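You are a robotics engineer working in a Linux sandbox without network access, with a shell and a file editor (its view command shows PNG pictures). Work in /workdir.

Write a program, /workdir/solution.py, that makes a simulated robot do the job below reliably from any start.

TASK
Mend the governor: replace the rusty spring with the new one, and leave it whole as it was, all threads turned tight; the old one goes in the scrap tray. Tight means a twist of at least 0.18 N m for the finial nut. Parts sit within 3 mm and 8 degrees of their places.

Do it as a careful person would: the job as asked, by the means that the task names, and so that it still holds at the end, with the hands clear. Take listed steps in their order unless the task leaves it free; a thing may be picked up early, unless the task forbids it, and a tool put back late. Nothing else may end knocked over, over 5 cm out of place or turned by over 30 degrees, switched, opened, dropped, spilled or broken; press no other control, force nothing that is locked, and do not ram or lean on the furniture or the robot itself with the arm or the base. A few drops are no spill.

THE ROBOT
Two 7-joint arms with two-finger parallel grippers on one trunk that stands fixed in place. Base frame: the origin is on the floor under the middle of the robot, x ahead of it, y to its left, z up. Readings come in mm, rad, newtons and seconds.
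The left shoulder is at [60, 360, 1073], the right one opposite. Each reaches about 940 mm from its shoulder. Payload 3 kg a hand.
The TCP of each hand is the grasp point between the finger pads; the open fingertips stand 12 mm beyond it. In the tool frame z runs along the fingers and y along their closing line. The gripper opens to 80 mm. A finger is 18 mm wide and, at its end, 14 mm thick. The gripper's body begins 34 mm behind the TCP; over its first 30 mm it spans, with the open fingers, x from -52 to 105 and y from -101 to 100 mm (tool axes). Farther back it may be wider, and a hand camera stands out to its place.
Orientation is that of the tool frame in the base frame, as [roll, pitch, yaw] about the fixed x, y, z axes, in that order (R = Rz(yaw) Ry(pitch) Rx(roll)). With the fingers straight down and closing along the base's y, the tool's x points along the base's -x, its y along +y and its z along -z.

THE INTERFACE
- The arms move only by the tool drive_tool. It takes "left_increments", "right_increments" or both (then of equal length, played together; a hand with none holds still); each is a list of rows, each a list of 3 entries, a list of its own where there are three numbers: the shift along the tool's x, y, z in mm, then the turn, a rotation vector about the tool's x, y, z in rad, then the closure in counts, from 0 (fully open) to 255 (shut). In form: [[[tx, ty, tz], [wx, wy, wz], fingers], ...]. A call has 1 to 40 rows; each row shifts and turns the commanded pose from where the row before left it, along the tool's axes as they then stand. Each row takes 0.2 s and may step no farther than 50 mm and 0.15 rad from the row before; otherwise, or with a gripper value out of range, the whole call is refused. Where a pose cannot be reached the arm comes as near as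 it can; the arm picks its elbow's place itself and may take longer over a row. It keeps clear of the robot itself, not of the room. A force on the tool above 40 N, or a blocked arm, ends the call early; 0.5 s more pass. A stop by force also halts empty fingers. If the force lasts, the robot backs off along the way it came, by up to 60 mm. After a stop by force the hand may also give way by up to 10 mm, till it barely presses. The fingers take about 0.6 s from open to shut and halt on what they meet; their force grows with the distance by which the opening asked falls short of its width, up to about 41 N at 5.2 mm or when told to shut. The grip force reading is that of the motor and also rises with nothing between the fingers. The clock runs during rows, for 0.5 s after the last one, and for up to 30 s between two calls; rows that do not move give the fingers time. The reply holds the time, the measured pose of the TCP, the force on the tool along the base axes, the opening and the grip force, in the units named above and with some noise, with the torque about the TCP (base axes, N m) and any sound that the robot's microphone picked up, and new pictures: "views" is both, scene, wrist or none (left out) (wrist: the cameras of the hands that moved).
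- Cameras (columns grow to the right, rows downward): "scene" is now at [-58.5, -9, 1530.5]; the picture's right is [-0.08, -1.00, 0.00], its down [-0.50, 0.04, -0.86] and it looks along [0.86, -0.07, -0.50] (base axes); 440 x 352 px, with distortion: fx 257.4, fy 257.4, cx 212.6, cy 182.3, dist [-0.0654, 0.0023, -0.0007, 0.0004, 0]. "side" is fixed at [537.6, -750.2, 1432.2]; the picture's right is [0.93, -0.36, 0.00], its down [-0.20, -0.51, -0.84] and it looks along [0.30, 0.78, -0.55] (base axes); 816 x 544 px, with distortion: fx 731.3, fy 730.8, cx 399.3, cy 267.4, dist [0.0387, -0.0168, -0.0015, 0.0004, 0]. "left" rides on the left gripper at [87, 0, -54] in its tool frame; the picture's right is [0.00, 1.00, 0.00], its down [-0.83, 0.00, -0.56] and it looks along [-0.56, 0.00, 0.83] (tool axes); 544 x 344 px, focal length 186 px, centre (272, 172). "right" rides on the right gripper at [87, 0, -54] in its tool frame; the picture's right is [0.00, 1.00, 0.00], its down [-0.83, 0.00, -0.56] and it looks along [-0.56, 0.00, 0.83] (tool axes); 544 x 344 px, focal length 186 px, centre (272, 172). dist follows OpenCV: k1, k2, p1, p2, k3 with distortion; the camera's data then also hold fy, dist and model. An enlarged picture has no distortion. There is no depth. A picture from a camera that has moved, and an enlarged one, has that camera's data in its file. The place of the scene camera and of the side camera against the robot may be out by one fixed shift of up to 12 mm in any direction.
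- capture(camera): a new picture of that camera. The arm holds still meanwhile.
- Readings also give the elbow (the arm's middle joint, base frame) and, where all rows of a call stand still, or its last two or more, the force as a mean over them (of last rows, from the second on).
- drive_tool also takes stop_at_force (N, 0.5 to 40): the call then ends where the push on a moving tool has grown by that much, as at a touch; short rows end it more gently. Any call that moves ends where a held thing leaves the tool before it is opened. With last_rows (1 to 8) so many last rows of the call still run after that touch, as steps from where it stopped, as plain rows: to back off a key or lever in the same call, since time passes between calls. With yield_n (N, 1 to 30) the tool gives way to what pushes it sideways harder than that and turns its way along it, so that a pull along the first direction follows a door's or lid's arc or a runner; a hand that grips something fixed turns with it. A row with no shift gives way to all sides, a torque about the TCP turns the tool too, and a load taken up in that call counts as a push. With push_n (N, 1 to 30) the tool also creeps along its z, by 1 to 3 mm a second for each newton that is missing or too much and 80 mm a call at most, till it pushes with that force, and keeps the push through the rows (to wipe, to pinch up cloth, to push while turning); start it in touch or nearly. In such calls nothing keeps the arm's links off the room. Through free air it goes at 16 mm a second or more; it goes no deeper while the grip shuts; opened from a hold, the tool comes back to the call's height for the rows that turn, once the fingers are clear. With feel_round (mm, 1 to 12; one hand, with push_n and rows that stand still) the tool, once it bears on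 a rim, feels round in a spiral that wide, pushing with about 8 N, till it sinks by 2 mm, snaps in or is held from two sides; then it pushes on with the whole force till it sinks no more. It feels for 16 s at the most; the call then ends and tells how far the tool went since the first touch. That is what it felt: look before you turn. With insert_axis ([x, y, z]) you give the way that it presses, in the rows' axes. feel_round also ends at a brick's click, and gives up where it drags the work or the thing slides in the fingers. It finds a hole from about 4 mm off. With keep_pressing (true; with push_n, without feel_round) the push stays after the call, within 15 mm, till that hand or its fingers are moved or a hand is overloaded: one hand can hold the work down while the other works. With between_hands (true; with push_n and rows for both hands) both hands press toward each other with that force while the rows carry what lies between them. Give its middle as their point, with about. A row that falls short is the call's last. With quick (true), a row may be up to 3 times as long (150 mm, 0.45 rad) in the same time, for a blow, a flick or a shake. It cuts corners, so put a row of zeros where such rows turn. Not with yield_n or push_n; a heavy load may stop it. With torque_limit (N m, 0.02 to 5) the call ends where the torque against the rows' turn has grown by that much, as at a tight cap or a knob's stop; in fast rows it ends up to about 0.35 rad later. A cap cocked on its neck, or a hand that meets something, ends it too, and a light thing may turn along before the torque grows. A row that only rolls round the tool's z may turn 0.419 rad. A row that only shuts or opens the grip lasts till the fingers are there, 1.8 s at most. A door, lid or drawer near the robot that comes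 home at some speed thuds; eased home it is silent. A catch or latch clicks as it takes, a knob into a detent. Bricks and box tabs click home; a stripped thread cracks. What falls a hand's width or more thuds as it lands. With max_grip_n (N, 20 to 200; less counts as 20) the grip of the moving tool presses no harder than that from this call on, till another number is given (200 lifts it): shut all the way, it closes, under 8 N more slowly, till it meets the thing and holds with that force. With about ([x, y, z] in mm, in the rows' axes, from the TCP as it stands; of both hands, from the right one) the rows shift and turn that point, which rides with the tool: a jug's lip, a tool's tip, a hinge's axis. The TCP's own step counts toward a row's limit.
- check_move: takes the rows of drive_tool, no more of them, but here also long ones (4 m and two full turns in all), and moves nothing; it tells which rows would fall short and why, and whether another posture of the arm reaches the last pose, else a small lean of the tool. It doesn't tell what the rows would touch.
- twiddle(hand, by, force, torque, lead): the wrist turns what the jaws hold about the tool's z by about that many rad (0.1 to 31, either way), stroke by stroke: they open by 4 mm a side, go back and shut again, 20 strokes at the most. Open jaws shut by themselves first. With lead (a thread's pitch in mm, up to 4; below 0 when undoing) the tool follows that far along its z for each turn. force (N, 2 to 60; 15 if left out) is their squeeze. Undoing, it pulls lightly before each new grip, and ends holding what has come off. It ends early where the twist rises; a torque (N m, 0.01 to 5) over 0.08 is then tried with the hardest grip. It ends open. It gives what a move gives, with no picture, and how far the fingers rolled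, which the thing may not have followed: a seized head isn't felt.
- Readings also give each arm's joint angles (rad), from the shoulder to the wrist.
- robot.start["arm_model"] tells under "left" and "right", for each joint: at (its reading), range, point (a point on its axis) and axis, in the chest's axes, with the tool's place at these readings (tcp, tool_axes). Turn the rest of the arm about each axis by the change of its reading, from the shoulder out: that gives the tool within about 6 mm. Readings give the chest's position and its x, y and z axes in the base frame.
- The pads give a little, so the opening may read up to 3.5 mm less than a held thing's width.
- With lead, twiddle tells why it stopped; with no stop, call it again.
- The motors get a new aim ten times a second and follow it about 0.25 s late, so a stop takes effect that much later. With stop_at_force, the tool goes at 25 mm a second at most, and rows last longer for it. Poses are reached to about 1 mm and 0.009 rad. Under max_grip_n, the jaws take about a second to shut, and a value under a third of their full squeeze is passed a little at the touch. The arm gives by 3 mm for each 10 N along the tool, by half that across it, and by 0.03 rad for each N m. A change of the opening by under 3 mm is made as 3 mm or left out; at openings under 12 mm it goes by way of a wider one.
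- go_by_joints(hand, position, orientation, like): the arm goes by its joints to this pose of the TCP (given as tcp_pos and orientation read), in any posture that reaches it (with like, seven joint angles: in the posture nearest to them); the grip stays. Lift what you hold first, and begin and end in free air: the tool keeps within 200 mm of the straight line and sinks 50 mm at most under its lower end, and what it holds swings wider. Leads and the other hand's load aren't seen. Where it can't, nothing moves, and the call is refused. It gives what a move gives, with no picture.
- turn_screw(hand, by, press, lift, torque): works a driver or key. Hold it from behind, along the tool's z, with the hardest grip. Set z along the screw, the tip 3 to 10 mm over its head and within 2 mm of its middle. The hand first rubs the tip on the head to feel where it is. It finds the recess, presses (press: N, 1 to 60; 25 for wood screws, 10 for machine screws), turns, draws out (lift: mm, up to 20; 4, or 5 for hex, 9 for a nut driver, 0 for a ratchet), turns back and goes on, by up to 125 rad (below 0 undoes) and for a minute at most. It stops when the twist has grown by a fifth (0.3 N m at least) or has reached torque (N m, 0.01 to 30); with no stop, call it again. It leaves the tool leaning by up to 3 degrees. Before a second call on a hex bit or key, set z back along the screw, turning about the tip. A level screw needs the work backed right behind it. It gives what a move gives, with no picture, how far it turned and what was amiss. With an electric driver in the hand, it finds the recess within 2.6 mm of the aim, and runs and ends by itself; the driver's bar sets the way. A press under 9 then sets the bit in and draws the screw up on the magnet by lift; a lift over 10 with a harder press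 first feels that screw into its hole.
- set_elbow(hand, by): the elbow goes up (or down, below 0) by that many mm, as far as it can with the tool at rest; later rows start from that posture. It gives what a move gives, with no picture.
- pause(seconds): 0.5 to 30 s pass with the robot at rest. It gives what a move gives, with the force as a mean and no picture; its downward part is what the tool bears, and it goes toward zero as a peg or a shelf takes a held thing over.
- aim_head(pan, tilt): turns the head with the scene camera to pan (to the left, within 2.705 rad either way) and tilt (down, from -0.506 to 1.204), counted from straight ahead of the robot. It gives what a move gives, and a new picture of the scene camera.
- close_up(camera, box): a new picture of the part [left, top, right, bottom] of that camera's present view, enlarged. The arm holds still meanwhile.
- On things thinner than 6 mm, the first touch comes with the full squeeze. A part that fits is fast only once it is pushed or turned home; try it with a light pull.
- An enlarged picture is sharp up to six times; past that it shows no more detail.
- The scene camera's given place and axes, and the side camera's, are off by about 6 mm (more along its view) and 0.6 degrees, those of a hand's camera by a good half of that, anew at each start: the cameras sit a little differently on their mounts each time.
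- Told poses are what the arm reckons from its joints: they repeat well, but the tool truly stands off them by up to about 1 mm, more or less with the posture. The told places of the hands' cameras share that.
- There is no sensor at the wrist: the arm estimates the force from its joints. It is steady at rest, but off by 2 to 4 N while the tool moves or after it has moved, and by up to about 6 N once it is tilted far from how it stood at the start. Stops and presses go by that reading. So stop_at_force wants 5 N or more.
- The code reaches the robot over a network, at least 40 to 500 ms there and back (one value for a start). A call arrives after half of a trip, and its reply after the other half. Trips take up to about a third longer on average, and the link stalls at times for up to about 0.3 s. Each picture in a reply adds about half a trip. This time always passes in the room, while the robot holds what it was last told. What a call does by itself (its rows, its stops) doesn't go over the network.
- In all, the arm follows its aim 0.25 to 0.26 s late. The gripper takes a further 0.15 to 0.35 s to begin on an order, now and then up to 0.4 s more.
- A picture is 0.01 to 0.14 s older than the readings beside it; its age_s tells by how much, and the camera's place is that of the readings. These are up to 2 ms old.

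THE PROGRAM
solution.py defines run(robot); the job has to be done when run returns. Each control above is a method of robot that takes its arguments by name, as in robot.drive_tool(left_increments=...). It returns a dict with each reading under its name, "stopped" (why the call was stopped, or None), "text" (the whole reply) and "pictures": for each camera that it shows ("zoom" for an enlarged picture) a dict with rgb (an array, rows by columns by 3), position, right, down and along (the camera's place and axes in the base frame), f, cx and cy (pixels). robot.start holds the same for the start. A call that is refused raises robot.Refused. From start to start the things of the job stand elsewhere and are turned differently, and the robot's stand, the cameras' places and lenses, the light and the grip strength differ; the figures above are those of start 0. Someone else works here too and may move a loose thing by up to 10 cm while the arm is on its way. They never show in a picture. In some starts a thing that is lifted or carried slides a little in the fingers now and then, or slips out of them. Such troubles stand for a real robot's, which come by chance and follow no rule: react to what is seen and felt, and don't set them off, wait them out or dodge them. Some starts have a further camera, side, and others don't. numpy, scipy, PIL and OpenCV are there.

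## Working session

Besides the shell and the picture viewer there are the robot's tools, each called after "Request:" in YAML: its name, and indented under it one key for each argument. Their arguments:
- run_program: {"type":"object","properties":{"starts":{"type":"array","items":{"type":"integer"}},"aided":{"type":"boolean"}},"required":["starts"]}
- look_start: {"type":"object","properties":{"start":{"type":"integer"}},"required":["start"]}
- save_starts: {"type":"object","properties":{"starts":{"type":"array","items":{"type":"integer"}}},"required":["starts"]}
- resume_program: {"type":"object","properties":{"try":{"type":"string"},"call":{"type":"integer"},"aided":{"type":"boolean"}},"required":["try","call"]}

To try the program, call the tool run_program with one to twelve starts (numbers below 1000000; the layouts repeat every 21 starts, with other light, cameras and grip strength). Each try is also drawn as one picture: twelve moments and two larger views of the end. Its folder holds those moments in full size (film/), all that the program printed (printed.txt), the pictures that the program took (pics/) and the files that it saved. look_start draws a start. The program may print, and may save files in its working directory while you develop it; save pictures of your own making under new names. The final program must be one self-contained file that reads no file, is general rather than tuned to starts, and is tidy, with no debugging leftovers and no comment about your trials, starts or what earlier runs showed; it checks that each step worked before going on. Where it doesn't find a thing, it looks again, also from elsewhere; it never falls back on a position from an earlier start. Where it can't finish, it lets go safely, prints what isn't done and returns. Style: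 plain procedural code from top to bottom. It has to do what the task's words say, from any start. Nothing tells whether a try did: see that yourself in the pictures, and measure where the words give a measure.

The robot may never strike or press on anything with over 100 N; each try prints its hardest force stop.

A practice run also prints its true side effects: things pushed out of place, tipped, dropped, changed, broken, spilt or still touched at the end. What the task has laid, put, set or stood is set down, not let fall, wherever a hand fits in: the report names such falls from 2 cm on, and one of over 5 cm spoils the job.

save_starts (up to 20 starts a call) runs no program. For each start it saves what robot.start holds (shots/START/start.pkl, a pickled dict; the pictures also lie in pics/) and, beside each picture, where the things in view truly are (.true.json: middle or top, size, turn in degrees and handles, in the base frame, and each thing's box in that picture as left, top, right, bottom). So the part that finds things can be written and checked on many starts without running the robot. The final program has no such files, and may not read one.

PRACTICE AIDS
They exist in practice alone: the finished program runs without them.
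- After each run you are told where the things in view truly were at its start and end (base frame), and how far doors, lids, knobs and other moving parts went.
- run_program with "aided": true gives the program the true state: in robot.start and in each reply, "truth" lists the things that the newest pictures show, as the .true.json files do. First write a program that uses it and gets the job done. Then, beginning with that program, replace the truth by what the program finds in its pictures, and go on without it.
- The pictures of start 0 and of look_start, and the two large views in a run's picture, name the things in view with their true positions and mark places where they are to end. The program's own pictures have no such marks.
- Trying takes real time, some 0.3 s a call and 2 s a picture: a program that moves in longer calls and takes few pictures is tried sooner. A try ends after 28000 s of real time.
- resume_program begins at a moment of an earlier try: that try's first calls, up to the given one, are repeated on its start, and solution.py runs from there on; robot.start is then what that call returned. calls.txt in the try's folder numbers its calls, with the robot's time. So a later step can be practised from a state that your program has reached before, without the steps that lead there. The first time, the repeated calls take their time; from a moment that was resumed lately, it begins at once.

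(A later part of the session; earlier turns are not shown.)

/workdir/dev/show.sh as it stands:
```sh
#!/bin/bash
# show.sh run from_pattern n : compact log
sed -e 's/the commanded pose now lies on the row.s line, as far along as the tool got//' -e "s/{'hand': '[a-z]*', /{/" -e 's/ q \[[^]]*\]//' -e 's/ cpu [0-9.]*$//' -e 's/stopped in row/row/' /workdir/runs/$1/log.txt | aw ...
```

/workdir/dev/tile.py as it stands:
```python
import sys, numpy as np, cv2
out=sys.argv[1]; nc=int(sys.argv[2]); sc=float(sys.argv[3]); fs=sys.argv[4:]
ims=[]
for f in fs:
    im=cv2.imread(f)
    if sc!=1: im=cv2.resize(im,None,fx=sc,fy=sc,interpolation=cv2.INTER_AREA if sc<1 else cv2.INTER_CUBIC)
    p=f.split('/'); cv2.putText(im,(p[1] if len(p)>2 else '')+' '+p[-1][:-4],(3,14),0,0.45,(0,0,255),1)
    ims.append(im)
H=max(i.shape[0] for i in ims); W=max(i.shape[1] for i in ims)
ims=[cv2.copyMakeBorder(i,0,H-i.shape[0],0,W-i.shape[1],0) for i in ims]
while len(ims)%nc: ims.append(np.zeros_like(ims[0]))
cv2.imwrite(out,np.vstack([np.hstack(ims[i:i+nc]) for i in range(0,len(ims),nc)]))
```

Request:
run_program:
  starts: [32,23,25,29,31,33,38,41,42,53,24,39]
  aided: true

```text
start 32: the program ran to its end; ended at 749 s after 265 calls; force stops 0; side effects: none; picture: runs/045_start32/film.png
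truly, at the start (base frame, mm): spring middle [245.0, -103.0, 754.0], turned 144.0 degrees; governor sleeve middle [445.0, -200.0, 850.0], turned -180.0 degrees; three-ball governor head middle [445.0, -205.0, 886.0], turned -180.0 degrees; finial nut middle [445.0, -200.0, 925.0], turned -180.0 degrees; rusty spring middle [445.0, -200.0, 826.0], turned -180.0 degrees; scrap tray top [402.0, -85.0, 744.0], turned 6.0 degrees; leaflet middle [446.0, -492.0, 873.0], turned -178.0 degrees
truly, at the end (base frame, mm): spring middle [446.0, -200.0, 826.0], turned 35.0 degrees; governor sleeve middle [445.0, -200.0, 850.0], turned -90.0 degrees; three-ball governor head middle [445.0, -205.0, 886.0], turned 180.0 degrees; finial nut middle [445.0, -200.0, 925.0], turned 50.0 degrees; rusty spring middle [405.0, -81.0, 758.0], turned 35.0 degrees; scrap tray top [402.0, -85.0, 744.0], turned 6.0 degrees
truly, parts that move: brown card box right side turns from 90 (shut) to 0 (open) degrees: 0 at the start, 0 to 0 on the way, 0 at the end; brown card box right back ear turns from 90 (shut) to 0 (open) degrees: 0 at the start, 0 to 0 on the way, 0 at the end; brown card box right front ear turns from 90 (shut) to 0 (open) degrees: -0 at the start, -0 to -0 on the way, -0 at the end; brown card box inner wall turns from 90 (shut) to 0 (open) degrees: 0 at the start, 0 to 0 on the way, 0 at the end; brown card box right lid wing turns from 90 (shut) to 0 (open) degrees: 0 at the start, 0 to 0 on the way, 0 at the end
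The head is not in the fingers.
The governor is mended.

start 23: the program ran to its end; ended at 1464 s after 301 calls; force stops 0; side effects: none; picture: runs/045_start23/film.png
truly, at the start (base frame, mm): spring middle [413.0, -196.0, 754.0], turned 47.0 degrees; governor sleeve middle [495.0, -150.0, 850.0], turned -180.0 degrees; three-ball governor head middle [495.0, -155.0, 886.0], turned -180.0 degrees; finial nut middle [495.0, -150.0, 925.0], turned -180.0 degrees; rusty spring middle [495.0, -150.0, 826.0], turned -180.0 degrees; scrap tray top [645.0, -85.0, 744.0], turned -180.0 degrees; leaflet middle [502.0, -423.0, 873.0], turned -177.0 degrees
truly, at the end (base frame, mm): spring middle [495.0, -150.0, 826.0], turned -37.0 degrees; governor sleeve middle [496.0, -150.0, 850.0], turned -13.0 degrees; three-ball governor head middle [495.0, -155.0, 886.0], turned 173.0 degrees; finial nut middle [495.0, -150.0, 925.0], turned -128.0 degrees; rusty spring middle [648.0, -77.0, 758.0], turned 152.0 degrees; scrap tray top [645.0, -85.0, 744.0], turned 180.0 degrees
truly, parts that move: brown card box right side turns from 90 (shut) to 0 (open) degrees: 0 at the start, 0 to 0 on the way, 0 at the end; brown card box right back ear turns from 90 (shut) to 0 (open) degrees: 0 at the start, 0 to 0 on the way, 0 at the end; brown card box right front ear turns from 90 (shut) to 0 (open) degrees: -0 at the start, -0 to -0 on the way, -0 at the end; brown card box right lid wing turns from 90 (shut) to 0 (open) degrees: 0 at the start, 0 to 0 on the way, 0 at the end; brown card box front wall turns from 90 (shut) to 0 (open) degrees: -0 at the start, -0 to -0 on the way, -0 at the end
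The governor is mended.

start 25: the program ran to its end; ended at 842 s after 292 calls; force stops 1, the hardest at 40 N; side effects: none; picture: runs/045_start25/film.png
truly, at the start (base frame, mm): spring middle [656.0, -108.0, 754.0], turned 171.0 degrees; governor sleeve middle [750.0, -5.0, 850.0], turned -90.0 degrees; three-ball governor head middle [755.0, -5.0, 886.0], turned -90.0 degrees; finial nut middle [750.0, -5.0, 925.0], turned -90.0 degrees; rusty spring middle [750.0, -5.0, 826.0], turned -90.0 degrees; scrap tray top [685.0, 145.0, 744.0], turned -90.0 degrees; peg board middle [715.0, -160.0, 750.0], turned -90.0 degrees
truly, at the end (base frame, mm): spring middle [750.0, -5.0, 826.0], turned 172.0 degrees; governor sleeve middle [750.0, -5.0, 850.0], turned -121.0 degrees; three-ball governor head middle [755.0, -5.0, 886.0], turned -90.0 degrees; finial nut middle [750.0, -5.0, 925.0], turned -117.0 degrees; rusty spring middle [684.0, 138.0, 758.0], turned -101.0 degrees; scrap tray top [685.0, 145.0, 744.0], turned -90.0 degrees
truly, parts that move: brown card box right side turns from 90 (shut) to 0 (open) degrees: 0 at the start, 0 to 0 on the way, 0 at the end; brown card box right back ear turns from 90 (shut) to 0 (open) degrees: 0 at the start, 0 to 0 on the way, 0 at the end; brown card box right front ear turns from 90 (shut) to 0 (open) degrees: -0 at the start, -0 to -0 on the way, -0 at the end; brown card box front wall turns from 90 (shut) to 0 (open) degrees: -0 at the start, -0 to -0 on the way, -0 at the end; brown card box right lid wing turns from 90 (shut) to 0 (open) degrees: 0 at the start, 0 to 0 on the way, 0 at the end; brown card box inner wall turns from 90 (shut) to 0 (open) degrees: 0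 at the start, 0 to 0 on the way, 0 at the end
The nut is not in the fingers.
The head is not in the fingers.
The governor is mended.

start 29: the program ran to its end; ended at 1243 s after 570 calls; force stops 0; side effects: none; picture: runs/045_start29/film.png
truly, at the start (base frame, mm): spring middle [695.0, -99.0, 754.0], turned -64.0 degrees; governor sleeve middle [750.0, -5.0, 850.0], turned -90.0 degrees; three-ball governor head middle [755.0, -5.0, 886.0], turned -90.0 degrees; finial nut middle [750.0, -5.0, 925.0], turned -90.0 degrees; rusty spring middle [750.0, -5.0, 826.0], turned -90.0 degrees; scrap tray top [685.0, 145.0, 744.0], turned -90.0 degrees; pressure gauge middle [600.0, 264.0, 749.0], turned -82.0 degrees; steam whistle middle [691.0, 264.0, 749.0], turned -100.0 degrees; brown card box right front ear middle [630.0, 352.0, 741.0], turned to -0.0 degrees (shut 90.0, open 0.0); scrap tray middle [685.0, 145.0, 752.0], turned -90.0 degrees; brown card box right side middle [720.0, 352.0, 741.0], turned to 0.0 degrees (shut 90.0, open 0.0); peg board middle [715.0, -160.0, 750.0], turned -90.0 degrees; brown card box inner wall middle [583.0, 465.0, 741.0], turned to 0.0 degrees (shut 90.0, open 0.0); brown card box wall top middle [607.0, 465.0, 741.0], turned to -0.0 degrees (shut 90.0, open 0.0); red handwheel middle [775.0, 260.0, 749.0], turned -90.0 degrees; brown card box front wall middle [632.0, 465.0, 741.0], turned to -0.0 degrees (shut 90.0, open 0.0)
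truly, at the end (base frame, mm): spring middle [750.0, -5.0, 826.0], turned -105.0 degrees; governor sleeve middle [750.0, -4.0, 850.0], turned 7.0 degrees; three-ball governor head middle [555.0, 22.0, 766.0], turned 50.0 degrees; finial nut middle [587.0, -58.0, 753.0], turned 117.0 degrees; rusty spring middle [680.0, 145.0, 758.0], turned -104.0 degrees; scrap tray top [685.0, 146.0, 744.0], turned -90.0 degrees
truly, parts that move: brown card box right front ear turns from 90 (shut) to 0 (open) degrees: -0 at the start, -0 to -0 on the way, -0 at the end; brown card box right side turns from 90 (shut) to 0 (open) degrees: 0 at the start, 0 to 0 on the way, 0 at the end; brown card box inner wall turns from 90 (shut) to 0 (open) degrees: 0 at the start, 0 to 0 on the way, 0 at the end; brown card box wall top turns from 90 (shut) to 0 (open) degrees: -0 at the start, -0 to -0 on the way, -0 at the end; brown card box front wall turns from 90 (shut) to 0 (open) degrees: -0 at the start, -0 to -0 on the way, -0 at the end; brown card box right back ear turns from 90 (shut) to 0 (open) degrees: 0 at the start, 0 to 0 on the way, 0 at the end; brown card box right lid wing turns from 90 (shut) to 0 (open) degrees: 0 at the start, 0 to 0 on the way, 0 at the end
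The head is not in the fingers.
The head is not in the fingers.
Stopped: the head doesn't get to the spindle. Not done: head to the spindle, nut to the spindle

start 31: the program ran to its end; ended at 797 s after 261 calls; force stops 0; side effects: none; picture: runs/045_start31/film.png
truly, at the start (base frame, mm): spring middle [459.0, -171.0, 754.0], turned -156.0 degrees; governor sleeve middle [545.0, -100.0, 850.0], turned -180.0 degrees; three-ball governor head middle [545.0, -105.0, 886.0], turned -180.0 degrees; finial nut middle [545.0, -100.0, 925.0], turned -180.0 degrees; rusty spring middle [545.0, -100.0, 826.0], turned -180.0 degrees; scrap tray top [577.0, 3.0, 744.0], turned -95.0 degrees; leaflet middle [546.0, -339.0, 873.0], turned -178.0 degrees
truly, at the end (base frame, mm): spring middle [545.0, -100.0, 826.0], turned -123.0 degrees; governor sleeve middle [545.0, -99.0, 850.0], turned 77.0 degrees; three-ball governor head middle [545.0, -105.0, 886.0], turned 177.0 degrees; finial nut middle [545.0, -100.0, 925.0], turned 128.0 degrees; rusty spring middle [574.0, 8.0, 758.0], turned -91.0 degrees; scrap tray top [577.0, 3.0, 744.0], turned -95.0 degrees
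truly, parts that move: brown card box right side turns from 90 (shut) to 0 (open) degrees: 0 at the start, 0 to 0 on the way, 0 at the end; brown card box right back ear turns from 90 (shut) to 0 (open) degrees: 0 at the start, 0 to 0 on the way, 0 at the end; brown card box right front ear turns from 90 (shut) to 0 (open) degrees: -0 at the start, -0 to -0 on the way, -0 at the end; brown card box right lid wing turns from 90 (shut) to 0 (open) degrees: 0 at the start, 0 to 0 on the way, 0 at the end; brown card box front wall turns from 90 (shut) to 0 (open) degrees: -0 at the start, -0 to -0 on the way, -0 at the end; brown card box wall top turns from 90 (shut) to 0 (open) degrees: -0 at the start, -0 to -0 on the way, -0 at the end; brown card box inner wall turns from 90 (shut) to 0 (open) degrees: 0 at the start, 0 to 0 on the way, 0 at the end
The governor is mended.

start 33: the program ran to its end; ended at 814 s after 279 calls; force stops 0; side effects: none; picture: runs/045_start33/film.png
truly, at the start (base frame, mm): spring middle [681.0, -125.0, 762.0], turned -176.0 degrees; governor sleeve middle [750.0, -5.0, 850.0], turned -90.0 degrees; three-ball governor head middle [755.0, -5.0, 886.0], turned -90.0 degrees; finial nut middle [750.0, -5.0, 925.0], turned -90.0 degrees; rusty spring middle [750.0, -5.0, 826.0], turned -90.0 degrees; scrap tray top [685.0, 145.0, 744.0], turned -90.0 degrees
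truly, at the end (base frame, mm): spring middle [750.0, -5.0, 826.0], turned 161.0 degrees; governor sleeve middle [750.0, -5.0, 850.0], turned 20.0 degrees; three-ball governor head middle [755.0, -5.0, 886.0], turned -86.0 degrees; finial nut middle [750.0, -5.0, 925.0], turned 121.0 degrees; rusty spring middle [685.0, 142.0, 758.0], turned -94.0 degrees; scrap tray top [685.0, 145.0, 744.0], turned -90.0 degrees
truly, parts that move: brown card box right side turns from 90 (shut) to 0 (open) degrees: 0 at the start, 0 to 0 on the way, 0 at the end; brown card box right back ear turns from 90 (shut) to 0 (open) degrees: 0 at the start, 0 to 0 on the way, 0 at the end; brown card box right front ear turns from 90 (shut) to 0 (open) degrees: -0 at the start, -0 to -0 on the way, -0 at the end; brown card box right lid wing turns from 90 (shut) to 0 (open) degrees: 0 at the start, 0 to 0 on the way, 0 at the end; brown card box front wall turns from 90 (shut) to 0 (open) degrees: -0 at the start, -0 to -0 on the way, -0 at the end
The new spring is not in the fingers.
The governor is mended.

start 38: the program ran to its end; ended at 820 s after 264 calls; force stops 0; side effects: none; picture: runs/045_start38/film.png
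truly, at the start (base frame, mm): spring middle [649.0, -130.0, 754.0], turned 32.0 degrees; governor sleeve middle [545.0, -100.0, 850.0], turned -180.0 degrees; three-ball governor head middle [545.0, -105.0, 886.0], turned -180.0 degrees; finial nut middle [545.0, -100.0, 925.0], turned -180.0 degrees; rusty spring middle [545.0, -100.0, 826.0], turned -180.0 degrees; scrap tray top [577.0, 4.0, 744.0], turned -98.0 degrees; leaflet middle [556.0, -355.0, 873.0], turned 178.0 degrees
truly, at the end (base frame, mm): spring middle [545.0, -100.0, 826.0], turned 38.0 degrees; governor sleeve middle [545.0, -100.0, 850.0], turned -170.0 degrees; three-ball governor head middle [545.0, -105.0, 886.0], turned 179.0 degrees; finial nut middle [545.0, -100.0, 925.0], turned -52.0 degrees; rusty spring middle [574.0, 8.0, 758.0], turned 84.0 degrees; scrap tray top [577.0, 4.0, 744.0], turned -98.0 degrees
truly, parts that move: brown card box right side turns from 90 (shut) to 0 (open) degrees: 0 at the start, 0 to 0 on the way, 0 at the end; brown card box right back ear turns from 90 (shut) to 0 (open) degrees: 0 at the start, 0 to 0 on the way, 0 at the end; brown card box right front ear turns from 90 (shut) to 0 (open) degrees: -0 at the start, -0 to -0 on the way, -0 at the end; brown card box right lid wing turns from 90 (shut) to 0 (open) degrees: 0 at the start, 0 to 0 on the way, 0 at the end; brown card box front wall turns from 90 (shut) to 0 (open) degrees: -0 at the start, -0 to -0 on the way, -0 at the end; brown card box wall top turns from 90 (shut) to 0 (open) degrees: -0 at the start, -0 to -0 on the way, -0 at the end
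The governor is mended.

start 41: the program ran to its end; ended at 777 s after 240 calls; force stops 0; side effects: none; picture: runs/045_start41/film.png
truly, at the start (base frame, mm): spring middle [659.0, 32.0, 762.0], turned 94.0 degrees; governor sleeve middle [750.0, 195.0, 850.0], turned -90.0 degrees; three-ball governor head middle [755.0, 195.0, 886.0], turned -90.0 degrees; finial nut middle [750.0, 195.0, 925.0], turned -90.0 degrees; rusty spring middle [750.0, 195.0, 826.0], turned -90.0 degrees; scrap tray top [639.0, 172.0, 744.0], turned 98.0 degrees; pressure gauge middle [600.0, 464.0, 749.0], turned -82.0 degrees
truly, at the end (base frame, mm): spring middle [750.0, 195.0, 826.0], turned 65.0 degrees; governor sleeve middle [750.0, 195.0, 850.0], turned -93.0 degrees; three-ball governor head middle [755.0, 195.0, 886.0], turned -92.0 degrees; finial nut middle [750.0, 195.0, 925.0], turned 161.0 degrees; rusty spring middle [635.0, 164.0, 758.0], turned 84.0 degrees; scrap tray top [639.0, 172.0, 744.0], turned 98.0 degrees
truly, parts that move: brown card box right side turns from 90 (shut) to 0 (open) degrees: 0 at the start, 0 to 0 on the way, 0 at the end; brown card box right back ear turns from 90 (shut) to 0 (open) degrees: 0 at the start, 0 to 0 on the way, 0 at the end; brown card box right front ear turns from 90 (shut) to 0 (open) degrees: -0 at the start, -0 to -0 on the way, -0 at the end; brown card box right lid wing turns from 90 (shut) to 0 (open) degrees: 0 at the start, 0 to 0 on the way, 0 at the end; brown card box inner wall turns from 90 (shut) to 0 (open) degrees: 0 at the start, 0 to 0 on the way, 0 at the end; brown card box wall top turns from 90 (shut) to 0 (open) degrees: -0 at the start, -0 to -0 on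 the way, -0 at the end
The governor is mended.

start 42: the program ran to its end; ended at 703 s after 280 calls; force stops 0; side effects: none; picture: runs/045_start42/film.png
truly, at the start (base frame, mm): spring middle [866.0, -128.0, 751.0], turned -88.0 degrees; governor sleeve middle [800.0, -155.0, 850.0], turned -90.0 degrees; three-ball governor head middle [805.0, -155.0, 886.0], turned -90.0 degrees; finial nut middle [800.0, -155.0, 925.0], turned -90.0 degrees; rusty spring middle [800.0, -155.0, 826.0], turned -90.0 degrees; scrap tray top [735.0, -5.0, 744.0], turned -90.0 degrees
truly, at the end (base frame, mm): spring middle [800.0, -155.0, 826.0], turned -145.0 degrees; governor sleeve middle [800.0, -155.0, 850.0], turned -140.0 degrees; three-ball governor head middle [805.0, -155.0, 886.0], turned -90.0 degrees; finial nut middle [924.0, -117.0, 749.0], turned 5.0 degrees; rusty spring middle [733.0, 0.0, 758.0], turned 119.0 degrees; scrap tray top [735.0, -5.0, 744.0], turned -90.0 degrees
truly, parts that move: brown card box right side turns from 90 (shut) to 0 (open) degrees: 0 at the start, 0 to 0 on the way, 0 at the end; brown card box right back ear turns from 90 (shut) to 0 (open) degrees: 0 at the start, 0 to 0 on the way, 0 at the end; brown card box right front ear turns from 90 (shut) to 0 (open) degrees: -0 at the start, -0 to -0 on the way, -0 at the end; brown card box right lid wing turns from 90 (shut) to 0 (open) degrees: 0 at the start, 0 to 0 on the way, 0 at the end; brown card box inner wall turns from 90 (shut) to 0 (open) degrees: 0 at the start, 0 to 0 on the way, 0 at the end; brown card box front wall turns from 90 (shut) to 0 (open) degrees: -0 at the start, -0 to -0 on the way, -0 at the end
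The nut is not in the fingers.
Stopped: neither hand finds a way to the nut. Not done: nut to the spindle

start 53: the program ran to its end; ended at 751 s after 239 calls; force stops 0; side effects: none; picture: runs/045_start53/film.png
truly, at the start (base frame, mm): spring middle [245.0, -103.0, 754.0], turned 144.0 degrees; governor sleeve middle [445.0, -200.0, 850.0], turned -180.0 degrees; three-ball governor head middle [445.0, -205.0, 886.0], turned -180.0 degrees; finial nut middle [445.0, -200.0, 925.0], turned -180.0 degrees; rusty spring middle [445.0, -200.0, 826.0], turned -180.0 degrees; scrap tray top [402.0, -85.0, 744.0], turned 6.0 degrees; leaflet middle [446.0, -492.0, 873.0], turned -178.0 degrees; scrap tray middle [402.0, -85.0, 752.0], turned 6.0 degrees
truly, at the end (base frame, mm): spring middle [445.0, -200.0, 826.0], turned -106.0 degrees; governor sleeve middle [445.0, -200.0, 850.0], turned -55.0 degrees; three-ball governor head middle [445.0, -205.0, 886.0], turned 179.0 degrees; finial nut middle [445.0, -200.0, 925.0], turned 30.0 degrees; rusty spring middle [407.0, -81.0, 758.0], turned 30.0 degrees; scrap tray top [402.0, -85.0, 744.0], turned 6.0 degrees
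truly, parts that move: brown card box right side turns from 90 (shut) to 0 (open) degrees: 0 at the start, 0 to 0 on the way, 0 at the end; brown card box right back ear turns from 90 (shut) to 0 (open) degrees: 0 at the start, 0 to 0 on the way, 0 at the end; brown card box right front ear turns from 90 (shut) to 0 (open) degrees: -0 at the start, -0 to -0 on the way, -0 at the end; brown card box inner wall turns from 90 (shut) to 0 (open) degrees: 0 at the start, 0 to 0 on the way, 0 at the end; brown card box right lid wing turns from 90 (shut) to 0 (open) degrees: 0 at the start, 0 to 0 on the way, 0 at the end
The governor is mended.

start 24: the program ran to its end; ended at 1169 s after 508 calls; force stops 0; side effects: none; picture: runs/045_start24/film.png
truly, at the start (base frame, mm): spring middle [606.0, -161.0, 751.0], turned 32.0 degrees; governor sleeve middle [545.0, -100.0, 850.0], turned -180.0 degrees; three-ball governor head middle [545.0, -105.0, 886.0], turned -180.0 degrees; finial nut middle [545.0, -100.0, 925.0], turned -180.0 degrees; rusty spring middle [545.0, -100.0, 826.0], turned -180.0 degrees; scrap tray top [551.0, 23.0, 744.0], turned 48.0 degrees; leaflet middle [551.0, -426.0, 873.0], turned -177.0 degrees
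truly, at the end (base frame, mm): spring middle [545.0, -100.0, 826.0], turned 59.0 degrees; governor sleeve middle [545.0, -100.0, 850.0], turned 149.0 degrees; three-ball governor head middle [440.0, -240.0, 766.0], turned 171.0 degrees; finial nut middle [455.0, -33.0, 753.0], turned -86.0 degrees; rusty spring middle [557.0, 30.0, 758.0], turned 5.0 degrees; scrap tray top [551.0, 23.0, 744.0], turned 48.0 degrees
truly, parts that move: brown card box right side turns from 90 (shut) to 0 (open) degrees: 0 at the start, 0 to 0 on the way, 0 at the end; brown card box right back ear turns from 90 (shut) to 0 (open) degrees: 0 at the start, 0 to 0 on the way, 0 at the end; brown card box right front ear turns from 90 (shut) to 0 (open) degrees: -0 at the start, -0 to -0 on the way, -0 at the end; brown card box right lid wing turns from 90 (shut) to 0 (open) degrees: 0 at the start, 0 to 0 on the way, 0 at the end; brown card box wall top turns from 90 (shut) to 0 (open) degrees: -0 at the start, -0 to -0 on the way, -0 at the end; brown card box inner wall turns from 90 (shut) to 0 (open) degrees: 0 at the start, 0 to 0 on the way, 0 at the end
The head is not in the fingers.
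Stopped: the head doesn't get to the spindle. Not done: head to the spindle, nut to the spindle

start 39: the program ran to its end; ended at 1061 s after 511 calls; force stops 0; side effects: none; picture: runs/045_start39/film.png
truly, at the start (base frame, mm): spring middle [738.0, 29.0, 762.0], turned 31.0 degrees; governor sleeve middle [750.0, -5.0, 850.0], turned -90.0 degrees; three-ball governor head middle [755.0, -5.0, 886.0], turned -90.0 degrees; finial nut middle [750.0, -5.0, 925.0], turned -90.0 degrees; rusty spring middle [750.0, -5.0, 826.0], turned -90.0 degrees; scrap tray top [615.0, -8.0, 744.0], turned -165.0 degrees; peg board middle [715.0, -160.0, 750.0], turned -90.0 degrees
truly, at the end (base frame, mm): spring middle [750.0, -5.0, 826.0], turned 23.0 degrees; governor sleeve middle [750.0, -5.0, 850.0], turned -85.0 degrees; three-ball governor head middle [755.0, -5.0, 886.0], turned -92.0 degrees; finial nut middle [803.0, -46.0, 749.0], turned 11.0 degrees; rusty spring middle [609.0, -6.0, 758.0], turned 4.0 degrees; scrap tray top [615.0, -8.0, 744.0], turned -165.0 degrees
truly, parts that move: brown card box right side turns from 90 (shut) to 0 (open) degrees: 0 at the start, 0 to 0 on the way, 0 at the end; brown card box right front ear turns from 90 (shut) to 0 (open) degrees: -0 at the start, -0 to -0 on the way, -0 at the end; brown card box right back ear turns from 90 (shut) to 0 (open) degrees: 0 at the start, 0 to 0 on the way, 0 at the end; brown card box wall top turns from 90 (shut) to 0 (open) degrees: -0 at the start, -0 to -0 on the way, -0 at the end; brown card box front wall turns from 90 (shut) to 0 (open) degrees: -0 at the start, -0 to -0 on the way, -0 at the end; brown card box right lid wing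 turns from 90 (shut) to 0 (open) degrees: 0 at the start, 0 to 0 on the way, 0 at the end; brown card box inner wall turns from 90 (shut) to 0 (open) degrees: 0 at the start, 0 to 0 on the way, 0 at the end
The nut is not in the fingers.
The nut is not in the fingers.
Stopped: neither hand finds a way to the nut. Not done: nut to the spindle
```

```bash
cd /workdir; grep -n "bring\|left the tool" runs/045_start29/log.txt | cut -c1-200; n=$(grep "bring head spindle" runs/045_start29/log.txt | sed 's/.*#\s*\([0-9]*\).*/\1/'); dev/show.sh 045_start29 $n $((n+130)) 190 | grep -v "fit.* found 0.[0-3]" | head -75
```

```text
12:  48.4 # 48  bring nut bench
27: 287.4 # 73  bring head bench
38: 314.1 # 90  bring sleeve bench
49: 349.7 #108  bring rusty spring tray
66: 419.6 #150  bring new spring spindle
84: 462.9 #172  bring sleeve spindle
96: 500.8 #192  bring head spindle
102: 518.5 #204          > drive_tool {} tcp [564.7  37.6 870.2] w 0.0 F [-0.9  0.5 -0.6] | stopped in row 3 (right hand): the held thing left the tool 
181: 980.9 #421          > drive_tool {} tcp [640.6 -10.4 930.2] w 0.0 F [ 1.   0.4 -1.5] | heard: thud stopped in row 6 (right hand): the held thing left the tool 
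 500.8 #192        fit23 sleeve found 0.84 mid [750.4  -5.  849.6] tilt 0.2 moved [ 0.7 -0.3 -0.3] | err [ 0.4 -1.  -0.4] true tilt 0 yaw 7.0
 500.8 #192  bring head spindle
 500.8 #192    pick head
 510.2 #198        fit24 head found 0.94 mid [565.5  37.2 765.4] tilt 0.1 moved [ 1.1 -0.2  0. ] | err [-4.5 -0.8 -0.6] true tilt 0 yaw -80.0
 517.0 #202      = pick held head tcp [565.4  36.9 822.7] tilt 0 head -170 w 23.6
 517.0 #202    put_on_spindle head
 517.0 #202      carry
 518.5 #204          > drive_tool {} tcp [564.7  37.6 870.2] w 0.0 F [-0.9  0.5 -0.6] | row 3 (right hand): the held thing left the tool 
 518.5 #204          travel failed to [750.2  -4.9 988.7] dump 2 tcp [564.7  37.6 870.2] tilt 0 head -170 w 0.0
 519.7 #205        = carry None tcp [564.8  37.6 870.2] tilt 0 head -170 w 40.0
 519.7 #205    find head
 542.7 #223        fit25 head found 0.90 mid [612.9 -23.8 759.5] tilt 111.0 moved [-2.5  7.7 -7.6] | err [-2.1 -4.8  1.5] true tilt 111 yaw -169.0
 542.7 #223        fit26 head found 0.90 mid [612.9 -23.8 759.6] tilt 111.0 moved [-0. -0.  0.] | err [-2.1 -4.8  1.6] true tilt 111 yaw -169.0
 542.7 #223        fit27 head found 0.90 mid [612.9 -23.7 759.5] tilt 111.2 moved [-0.  0. -0.] | err [-2.1 -4.7  1.5] true tilt 111 yaw -169.0
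 542.7 #223    pick head
 581.0 #228        fit28 head found 0.94 mid [613.1 -23.6 759.6] tilt 111.0 moved [ 0.2  0.2 -0. ] | err [-1.9 -4.6  1.6] true tilt 111 yaw -169.0
 584.5 #230        > drive_tool {'stop_at_force': 8} tcp [614.1 -26.6 798.4] w 43.9 F [ 0.2  1.1 -0.1] | row 8 (right hand): touch;  
 586.0 #231      = pick held None tcp [603.  -29.  842.3] tilt 14 head -105 w 43.9
 586.0 #231    find head
 610.9 #249        fit29 head found 0.92 mid [616.3 -24.4 759.4] tilt 111.0 moved [-2.1  7.  -7.7] | err [-1.7 -4.4  1.4] true tilt 112 yaw -170.0
 610.9 #249        fit30 head found 0.92 mid [616.3 -24.4 759.6] tilt 111.0 moved [ 0. -0.  0.] | err [-1.7 -4.4  1.6] true tilt 112 yaw -170.0
 610.9 #249        fit31 head found 0.92 mid [616.3 -24.4 759.4] tilt 111.1 moved [0. 0. 0.] | err [-1.7 -4.4  1.4] true tilt 112 yaw -170.0
 610.9 #249    pick head
 647.9 #254        fit32 head found 0.95 mid [616.6 -24.2 759.6] tilt 111.0 moved [ 0.3  0.2 -0. ] | err [-1.4 -4.2  1.6] true tilt 112 yaw -170.0
 651.5 #256        > drive_tool {'stop_at_force': 8} tcp [619.  -28.6 793.6] w 43.9 F [0.8 1.3 0.2] | row 8 (right hand): touch;  
 653.0 #257      = pick held None tcp [616.9 -33.6 838.1] tilt 8 head -120 w 43.9
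 653.0 #257    find head
 678.0 #276        fit33 head found 0.91 mid [616.7 -24.4 759.7] tilt 111.0 moved [-1.6  7.1 -7.4] | err [-2.3 -4.4  1.7] true tilt 112 yaw -170.0
 678.0 #276        fit34 head found 0.91 mid [616.8 -24.4 759.6] tilt 111.0 moved [ 0. -0.  0.] | err [-2.2 -4.4  1.6] true tilt 112 yaw -170.0
 678.0 #276        fit35 head found 0.91 mid [616.7 -24.3 759.7] tilt 111.5 moved [-0.   0.1 -0. ] | err [-2.3 -4.3  1.7] true tilt 112 yaw -170.0
 678.0 #276    pick head
 714.2 #281        fit36 head found 0.96 mid [617.4 -24.3 759.6] tilt 111.0 moved [ 0.7  0.  -0. ] | err [-1.6 -4.3  1.6] true tilt 112 yaw -170.0
 717.8 #283        > drive_tool {'stop_at_force': 8} tcp [620.1 -27.7 792.2] w 43.9 F [0.  1.  0.7] | row 8 (right hand): touch;  
 719.2 #284      = pick held None tcp [622.1 -33.6 836.4] tilt 8 head -121 w 43.9
 719.2 #284    find head
 741.5 #301        > set_elbow {'by': 14.248331742494202} tcp [593.9 -34.4 843.3] w 43.9 F [ 0.   1.3 -1.8] |  [ 231.  -191.  1295.1]
 746.5 #304        fit37 head found 0.96 mid [617.1 -24.2 759.6] tilt 111.0 moved [ 2.2  3.7 -7.5] | err [-1.9 -4.2  1.6] true tilt 112 yaw -170.0
 746.5 #304        fit38 head found 0.96 mid [617.1 -24.2 759.6] tilt 111.0 moved [-0.  0.  0.] | err [-1.9 -4.2  1.6] true tilt 112 yaw -170.0
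 746.5 #304        fit39 head found 0.96 mid [617.1 -24.3 759.6] tilt 111.2 moved [ 0. -0. -0.] | err [-1.9 -4.3  1.6] true tilt 112 yaw -170.0
 746.5 #304    pick head
 783.4 #309        fit40 head found 0.95 mid [617.1 -24.3 759.6] tilt 111.0 moved [ 0.  -0.  -0.1] | err [-1.9 -4.3  1.6] true tilt 112 yaw -170.0
 787.0 #311        > drive_tool {'stop_at_force': 8} tcp [618.7 -29.3 793.3] w 43.9 F [ 0.3  0.1 -0.4] | row 8 (right hand): touch;  
 788.5 #312      = pick held None tcp [611.1 -43.  835.8] tilt 20 head -121 w 43.9
 788.5 #312    find head
```

```bash
cd /workdir; dev/show.sh 045_start29 312 600 170 | grep -v "fit.* found" | head -70; echo; n=$(grep "bring head spindle" runs/045_start24/log.txt | sed 's/.*#\s*\([0-9]*\).*/\1/'); dev/show.sh 045_start24 $n 600 170 | awk '/fit/{k++; if (k%4) next} {print}' | head -80
```

```text
 788.5 #312      = pick held None tcp [611.1 -43.  835.8] tilt 20 head -121 w 43.9
 788.5 #312    find head
 814.5 #331    pick head
 855.2 #338        > drive_tool {'stop_at_force': 8} tcp [621.1 -28.3 790.6] w 43.9 F [0.2 0.7 0.1] | row 8 (right hand): touch;  
 859.0 #340      = pick held head tcp [620.8 -28.4 815.1] tilt 20 head -136 w 18.2
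 859.0 #340    set_down
 859.0 #340      carry
 863.9 #345        = carry goal [551.7  58.1 768.9] tcp [565.   32.8 821.3] tilt 20 head -147 w 18.2
 863.9 #345      lower
 866.8 #346          > drive_tool {'stop_at_force': 6} tcp [565.9  32.5 795.3] w 18.2 F [0.6 0.4 0. ] | row 11 (right hand): touch;  
 868.0 #347          > drive_tool {'stop_at_force': 6} tcp [565.5  32.4 795.3] w 18.2 F [0.3 0.3 0.5] | row 3 (right hand): touch;  
 868.0 #347        = lower 4.5
 870.7 #349    find head
 892.0 #366        > set_elbow {'by': 14.017729404986767} tcp [548.9  31.  843. ] w 39.1 F [ 0.5  0.8 -1.4] |  [ 269.1 -246.1 1295.9]
 897.1 #369    pick head
 910.0 #378      = pick held head tcp [578.6  13.4 786.9] tilt 21 head -64 w 23.2
 910.0 #378    set_down
 910.0 #378      carry
 926.1 #384        = carry goal [641.6 -10.9 742.3] tcp [648.4 -11.4 818.9] tilt 76 head -0 w 23.2
 926.1 #384      lower
 929.1 #385          > drive_tool {'stop_at_force': 6} tcp [649.1 -10.9 791.6] w 23.2 F [ 0.6 -0.6 -1.1] | row 12 (right hand): touch;  
 930.4 #386          > drive_tool {'stop_at_force': 6} tcp [648.7 -11.  791.5] w 23.2 F [ 0.  -0.8 -0.7] | row 3 (right hand): touch;  
 930.4 #386        = lower 2.5
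 933.0 #388    find head
 934.5 #389        > set_elbow {'by': 20.07447480778137} tcp [605.  -11.3 802.1] w 39.2 F [-0.7 -1.5 -0.2] |  [ 230.2 -147.9 1254.9]
 958.8 #404        > set_elbow {'by': 19.593747695579168} tcp [ 687.5  -36.9 1038.8] w 39.2 F [ 0.   0.6 -0.6] |  [ 284.  -292.  1300.9]
 967.5 #410    pick head
 978.7 #419      = pick held head tcp [640.5 -10.7 823.8] tilt 0 head 180 w 23.2
 978.7 #419    put_on_spindle head
 978.7 #419      carry
 980.9 #421          > drive_tool {} tcp [640.6 -10.4 930.2] w 0.0 F [ 1.   0.4 -1.5] | heard: thud row 6 (right hand): the held thing left the tool 
 980.9 #421          travel failed to [749.7  -5.2 988. ] dump 3 tcp [640.6 -10.4 930.2] tilt 0 head 180 w 0.0
 982.3 #422        = carry None tcp [640.6 -10.4 930.5] tilt 0 head 180 w 40.0
 982.3 #422    find head
1010.2 #442    pick head
1027.6 #452      = pick held head tcp [722.1  14.3 811.7] tilt 30 head -49 w 27.2
1027.6 #452    set_down
1027.6 #452      carry
1039.6 #458        = carry goal [645.7 -89.  742.3] tcp [648.2 -95.6 818.3] tilt 76 head -70 w 27.2
1039.6 #458      lower
1041.9 #459          > drive_tool {'stop_at_force': 6} tcp [648.2 -94.8 800.4] w 27.2 F [-0.9 -0.2 -2.1] | row 8 (right hand): touch;  
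1043.0 #460          > drive_tool {'stop_at_force': 6} tcp [648.3 -94.4 800.3] w 27.2 F [-1.3  0.3 -2.1] | row 2 (right hand): touch;  
1043.0 #460        = lower 11.6
1044.0 #461    set_down
1044.0 #461      carry
1048.7 #462          > set_elbow {'by': 13.033630151232956} tcp [648.2 -95.3 830.3] w 27.2 F [ 0.  -0.1 -4.7] |  [ 259.  -118.  1167.2]
1053.9 #468        = carry goal [596.7  30.5 742.3] tcp [600.4  25.2 818.4] tilt 76 head -60 w 27.2
1053.9 #468      lower
1056.3 #469          > drive_tool {'stop_at_force': 6} tcp [600.   25.  800.1] w 27.2 F [-0.3 -0.6 -2.5] | row 9 (right hand): touch;  
1057.5 #470          > drive_tool {'stop_at_force': 6} tcp [600.  25. 800.] w 27.2 F [-0.3 -0.7 -2.3] | row 3 (right hand): touch;  
1057.5 #470        = lower 11.3
1058.5 #471    set_down
1058.5 #471      carry
1066.5 #477        = carry goal [644.7 -17.5 742.3] tcp [647.9 -23.1 818.8] tilt 76 head -60 w 27.2
1066.5 #477      lower
1068.9 #478          > drive_tool {'stop_at_force': 6} tcp [648.3 -22.9 799.8] w 27.2 F [ 0.  -0.6 -3.3] | row 9 (right hand): touch;  
1070.0 #479          > drive_tool {'stop_at_force': 6} tcp [648.3 -22.8 799.8] w 27.2 F [ 0.  -0.6 -2.9] | row 3 (right hand): touch;  
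1070.0 #479        = lower 11.1
1071.0 #480    set_down
1071.0 #480      carry
1093.7 #486        = carry goal [805.7 -79.  750.4] tcp [842.6 -84.9 808.2] tilt 30 head -10 w 27.2
1093.7 #486      lower
1096.9 #487          > drive_tool {'stop_at_force': 6} tcp [842.9 -86.2 777.1] w 27.2 F [ 0.8 -0.2 -0.6] | row 12 (right hand): touch;  
1096.9 #487        = lower -0.7
1099.4 #489    find head
1124.5 #508    pick head
1154.2 #517      = pick held head tcp [810.5 -80.8 818. ] tilt 14 head -44 w 18.0
1154.2 #517    set_down
1154.2 #517      carry
1164.7 #522        = carry goal [671.8  32.9 768.9] tcp [643.6  37.7 818. ] tilt 14 head -45 w 17.8

 726.2 #281  bring head spindle
 726.2 #281    pick head
 733.6 #287      = pick held None tcp [ 467.6 -214.   837.9] tilt 0 head -170 w 40.3
 733.6 #287    find head
 761.4 #308        fit35 head found 0.95 mid [ 531.1 -181.7  765.4] tilt 0.0 moved [-0.1 -0.1  0. ] | err [ 2.1  5.3 -0.6] true tilt 0 yaw 162.0
 761.4 #308    pick head
 780.3 #318      = pick held head tcp [ 531.  -180.4  822. ] tilt 0 head -48 w 23.0
 780.3 #318    put_on_spindle head
 780.3 #318      carry
 785.6 #323        = carry goal [ 545.7 -100.1  859.4] tcp [542.9 -96.8 990.7] tilt 3 head -30 w 23.4
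 785.6 #323      lower
 789.3 #324          > drive_tool {'stop_at_force': 6} tcp [543.3 -98.2 952. ] w 23.4 F [ 2.7 -3.6 -1.4] | row 16 (left hand): touch;  
 790.7 #325          > drive_tool {'stop_at_force': 6} tcp [543.8 -98.4 949.2] w 23.4 F [ 3.5 -3.2 -1.4] | row 3 (left hand): touch;  
 792.3 #326          > drive_tool {'stop_at_force': 6} tcp [543.5 -98.9 942.7] w 23.4 F [ 1.4 -2.6 -0.6] | row 5 (left hand): touch;  
 792.3 #326        = lower 27.4
 812.9 #327        > drive_tool {'push_n': 8, 'feel_round': 4} tcp [544.8 -99.8 917. ] w 23.4 F [-3.8  2.9  8.5] | the left tool went since the first touch: [0.8, -0.8, -
 812.9 #327      lower
 814.0 #328          > drive_tool {'stop_at_force': 6} tcp [544.8 -99.8 917. ] w 23.4 F [-1.9 -0.1  2.6] | row 2 (left hand): touch;  
 814.0 #328        = lower 1.6
 818.1 #329        > drive_tool {'push_n': 8, 'feel_round': 4} tcp [544.1 -99.4 916.7] w 23.4 F [ 1.4 -3.3 -1. ] | the left tool went since the first touch: [-0.8, 0.8, 0
 820.6 #332        fit39 head found 0.53 mid [ 547.6 -101.6  890.5] tilt 0.5 moved [-0.2  0.1  3.8] | err [2.6 3.4 4.5] true tilt 0 yaw -177.0
 820.6 #332    pick head
 830.8 #339      = pick held head tcp [ 547.8 -101.5  988.4] tilt 1 head -26 w 23.0
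 830.8 #339    put_on_spindle head
 830.8 #339      carry
 832.8 #343        = carry goal [ 545.7 -100.1  859.4] tcp [ 544.7 -100.5  992.1] tilt 3 head -30 w 23.0
 832.8 #343      lower
 836.1 #344          > drive_tool {'stop_at_force': 6} tcp [ 545.4 -100.3  960.6] w 23.0 F [ 1.7 -1.8 -0.9] | row 13 (left hand): touch;  
 837.5 #345          > drive_tool {'stop_at_force': 6} tcp [ 545.9 -100.3  956.5] w 23.0 F [ 5.  -3.6 -2. ] | row 4 (left hand): touch;  
 838.8 #346          > drive_tool {'stop_at_force': 6} tcp [ 546.  -100.3  954.5] w 23.0 F [ 4.2 -2.2 -2.5] | row 3 (left hand): touch;  
 838.8 #346        = lower 39.3
 843.8 #347        > drive_tool {'push_n': 8, 'feel_round': 4} tcp [ 547.8 -101.3  918.2] w 23.0 F [ 0.5 -1.3 -1.5] | the left tool went since the first touch: [1.6, -0.7
 843.8 #347      lower
 845.0 #348          > drive_tool {'stop_at_force': 6} tcp [ 547.9 -101.4  918.2] w 23.0 F [ 0.6 -1.2  0.1] | row 3 (left hand): touch;  
 845.0 #348        = lower 3.1
 849.2 #349        > drive_tool {'push_n': 8, 'feel_round': 4} tcp [ 546.8 -101.3  918.3] w 23.0 F [ 1.8 -2.2 -1.6] | the left tool went since the first touch: [-1.1, 0.1
 851.9 #352    pick head
 862.1 #359      = pick held head tcp [ 547.9 -101.   989.5] tilt 1 head -29 w 23.0
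 862.1 #359    put_on_spindle head
 862.1 #359      carry
 864.2 #363        = carry goal [ 545.7 -100.1  859.4] tcp [545.4 -99.7 991.7] tilt 2 head -30 w 23.0
 864.2 #363      lower
 868.9 #364          > drive_tool {'stop_at_force': 6} tcp [ 546.4 -100.7  937.5] w 23.0 F [ 1.3 -2.1 -0.7] | row 20 (left hand): touch;  
 869.8 #365          > drive_tool {'stop_at_force': 6} tcp [ 546.3 -100.7  937.8] w 23.0 F [ 3.8 -3.1 -1.6] | row 1 (left hand): touch;  
 869.8 #365        = lower 22.6
 882.4 #366        > drive_tool {'push_n': 8, 'feel_round': 4} tcp [ 547.1 -100.4  918. ] w 23.0 F [ 1.2 -2.3  0.7] | the left tool went since the first touch: [0.5, 0.2,
 882.4 #366      lower
 883.7 #367          > drive_tool {'stop_at_force': 6} tcp [ 547.2 -100.4  918. ] w 23.0 F [ 1.1 -1.5  1.4] | row 3 (left hand): touch;  
 883.7 #367        = lower 2.8
 888.9 #368        > drive_tool {'push_n': 8, 'feel_round': 4} tcp [ 547.6 -101.2  918.1] w 23.0 F [ 1.4 -0.9  2.3] | the left tool went since the first touch: [0.4, -0.4
 891.5 #371        fit43 head found 0.68 mid [ 547.1 -101.1  889.8] tilt 1.0 moved [-0.2  0.1  1.5] | err [2.1 3.9 3.8] true tilt 0 yaw 180.0
 891.5 #371    pick head
 901.6 #378      = pick held head tcp [ 546.6 -101.3  989.1] tilt 1 head -30 w 23.0
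 901.6 #378    put_on_spindle head
 901.6 #378      carry
 903.7 #382        = carry goal [ 545.7 -100.1  859.4] tcp [544.8 -99.4 990.6] tilt 1 head -30 w 23.0
 903.7 #382      lower
 907.0 #383          > drive_tool {'stop_at_force': 6} tcp [ 545.6 -100.1  957.9] w 23.0 F [ 2.1 -2.3 -1.1] | row 13 (left hand): touch;  
 908.2 #384          > drive_tool {'stop_at_force': 6} tcp [ 545.5 -100.1  958.3] w 23.0 F [ 1.9 -1.9 -1.4] | row 3 (left hand): touch;  
 908.2 #384        = lower 43.5
 913.2 #385        > drive_tool {'push_n': 8, 'feel_round': 4} tcp [ 547.2 -101.6  917.5] w 23.0 F [0.9 0.5 2.2] | the left tool went since the first touch: [1.8, -1.8, -
 913.2 #385      lower
 914.5 #386          > drive_tool {'stop_at_force': 6} tcp [ 547.5 -101.7  917.5] w 23.0 F [0.6 0.6 1.8] | row 3 (left hand): touch;  
 914.5 #386        = lower 2.7
 918.9 #387        > drive_tool {'push_n': 8, 'feel_round': 4} tcp [ 546.8 -101.   917.4] w 23.0 F [ 1.1  0.1 -0.3] | the left tool went since the first touch: [-0.6, 0.8
 921.6 #390    pick head
 931.8 #397      = pick held head tcp [ 547.5 -102.   987.9] tilt 1 head -29 w 23.0
 931.8 #397    put_on_spindle head
 931.8 #397      carry
 933.8 #401        = carry goal [ 545.7 -100.1  859.4] tcp [544.6 -99.3 989.2] tilt 1 head -30 w 23.0
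 933.8 #401      lower
 937.8 #402          > drive_tool {'stop_at_force': 6} tcp [ 545.8 -100.5  947. ] w 23.0 F [ 4.  -2.4 -1.7] | row 17 (left hand): touch;  
 939.2 #403          > drive_tool {'stop_at_force': 6} tcp [ 546.1 -100.4  942.4] w 23.4 F [ 4.3 -1.9 -1.8] | row 4 (left hand): touch;  
 940.5 #404          > drive_tool {'stop_at_force': 6} tcp [ 546.  -100.5  942.7] w 23.4 F [ 3.3 -0.8 -1. ] | row 3 (left hand): touch;  
 940.5 #404        = lower 29.3
 955.2 #405        > drive_tool {'push_n': 8, 'feel_round': 4} tcp [ 547.  -100.4  916.4] w 23.4 F [-0.2 -1.  -0.2] | the left tool went since the first touch: [0.5, 0.1,
 955.2 #405      lower
 956.5 #406          > drive_tool {'stop_at_force': 6} tcp [ 547.1 -100.5  916.4] w 23.4 F [ 0.  -1.  -0.3] | row 3 (left hand): touch;  
 956.5 #406        = lower 3.0
 962.5 #407        > drive_tool {'push_n': 8, 'feel_round': 4} tcp [ 546.3 -101.1  916.3] w 23.4 F [ 1.9 -1.9 -1.7] | the left tool went since the first touch: [-0.9, -0.
```

```bash
cd /workdir; grep "fit3[0-9]\|fit4[0-4]\|survey" runs/045_start24/log.txt | cut -c1-200; mkdir -p v; python3 dev/tile.py v/a.png 2 1 runs/045_start24/fit3[6-9].jpg runs/045_start24/fit4[01].jpg
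```

```text
   2.7 #  2  survey
  28.0 # 32    = survey left stand [ 545.7 -100.1  739.4] yaw -180.0 mount [1.5 2.  7.6] cpu 1.8
 702.5 #267        fit30 sleeve found 1.00 mid [683.5  37.  748. ] tilt 0.2 moved [-0.9 -0.1  0.1] | err [ 0.5  0.  -2. ] true tilt 0 yaw 157.0
 713.7 #275          fit31 sleeve found 0.70 mid [ 546.6 -100.3  945.4] tilt 0.6 moved [ 0.3  0.4 -0.1] | err [ 0.6  0.7 -1.6] true tilt 0 yaw 148.0
 726.2 #281        fit32 sleeve found 0.82 mid [ 546.2 -100.3  850.2] tilt 0.3 moved [ 1.1 -0.1  2.5] | err [ 1.2 -0.3  0.2] true tilt 0 yaw 148.0
 733.6 #287        fit33 head found 0.00 mid [ 468.4 -214.5  765.3] tilt 0.1 moved [ 0. -0.  0.] | err [-60.6 -27.5  -0.7] true tilt 0 yaw 162.0
 761.4 #308        fit34 head found 0.94 mid [ 531.2 -181.6  765.8] tilt 0.0 moved [25.6  6.  -1.6] | err [ 2.2  5.4 -0.2] true tilt 0 yaw 162.0
 761.4 #308        fit35 head found 0.95 mid [ 531.1 -181.7  765.4] tilt 0.0 moved [-0.1 -0.1  0. ] | err [ 2.1  5.3 -0.6] true tilt 0 yaw 162.0
 761.4 #308        fit36 head found 0.94 mid [ 531.2 -181.6  765.7] tilt 0.5 moved [ 0. -0. -0.] | err [ 2.2  5.4 -0.3] true tilt 0 yaw 162.0
 773.8 #314        fit37 head found 0.94 mid [ 531.4 -181.8  765.4] tilt 0.0 moved [ 0.3 -0.1  0. ] | err [ 2.4  5.2 -0.6] true tilt 0 yaw 162.0
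 784.5 #322          fit38 head found 0.96 mid [ 546.7 -102.8  958.2] tilt 2.5 moved [ 1.7 -0.9 -3.7] | err [0.7 5.2 1.2] true tilt 4 yaw -178.0
 820.6 #332        fit39 head found 0.53 mid [ 547.6 -101.6  890.5] tilt 0.5 moved [-0.2  0.1  3.8] | err [2.6 3.4 4.5] true tilt 0 yaw -177.0
 831.8 #342          fit40 head found 0.93 mid [545.6 -99.4 957.9] tilt 2.9 moved [-0.7  0.4 -2.8] | err [1.6 4.6 1.9] true tilt 1 yaw -180.0
 851.9 #352        fit41 head found 0.61 mid [ 547.2 -101.7  890. ] tilt 1.1 moved [-0.2  0.   1.4] | err [2.2 3.3 4. ] true tilt 0 yaw -180.0
 863.1 #362          fit42 head found 0.77 mid [544.7 -99.8 958.6] tilt 1.7 moved [-0.9  0.5 -1.9] | err [1.7 4.2 1.6] true tilt 1 yaw 179.0
 891.5 #371        fit43 head found 0.68 mid [ 547.1 -101.1  889.8] tilt 1.0 moved [-0.2  0.1  1.5] | err [2.1 3.9 3.8] true tilt 0 yaw 180.0
 902.7 #381          fit44 head found 0.78 mid [546.2 -99.6 959.8] tilt 1.3 moved [ 0.  -0.  -1.6] | err [2.2 4.4 1.8] true tilt 2 yaw -180.0
```

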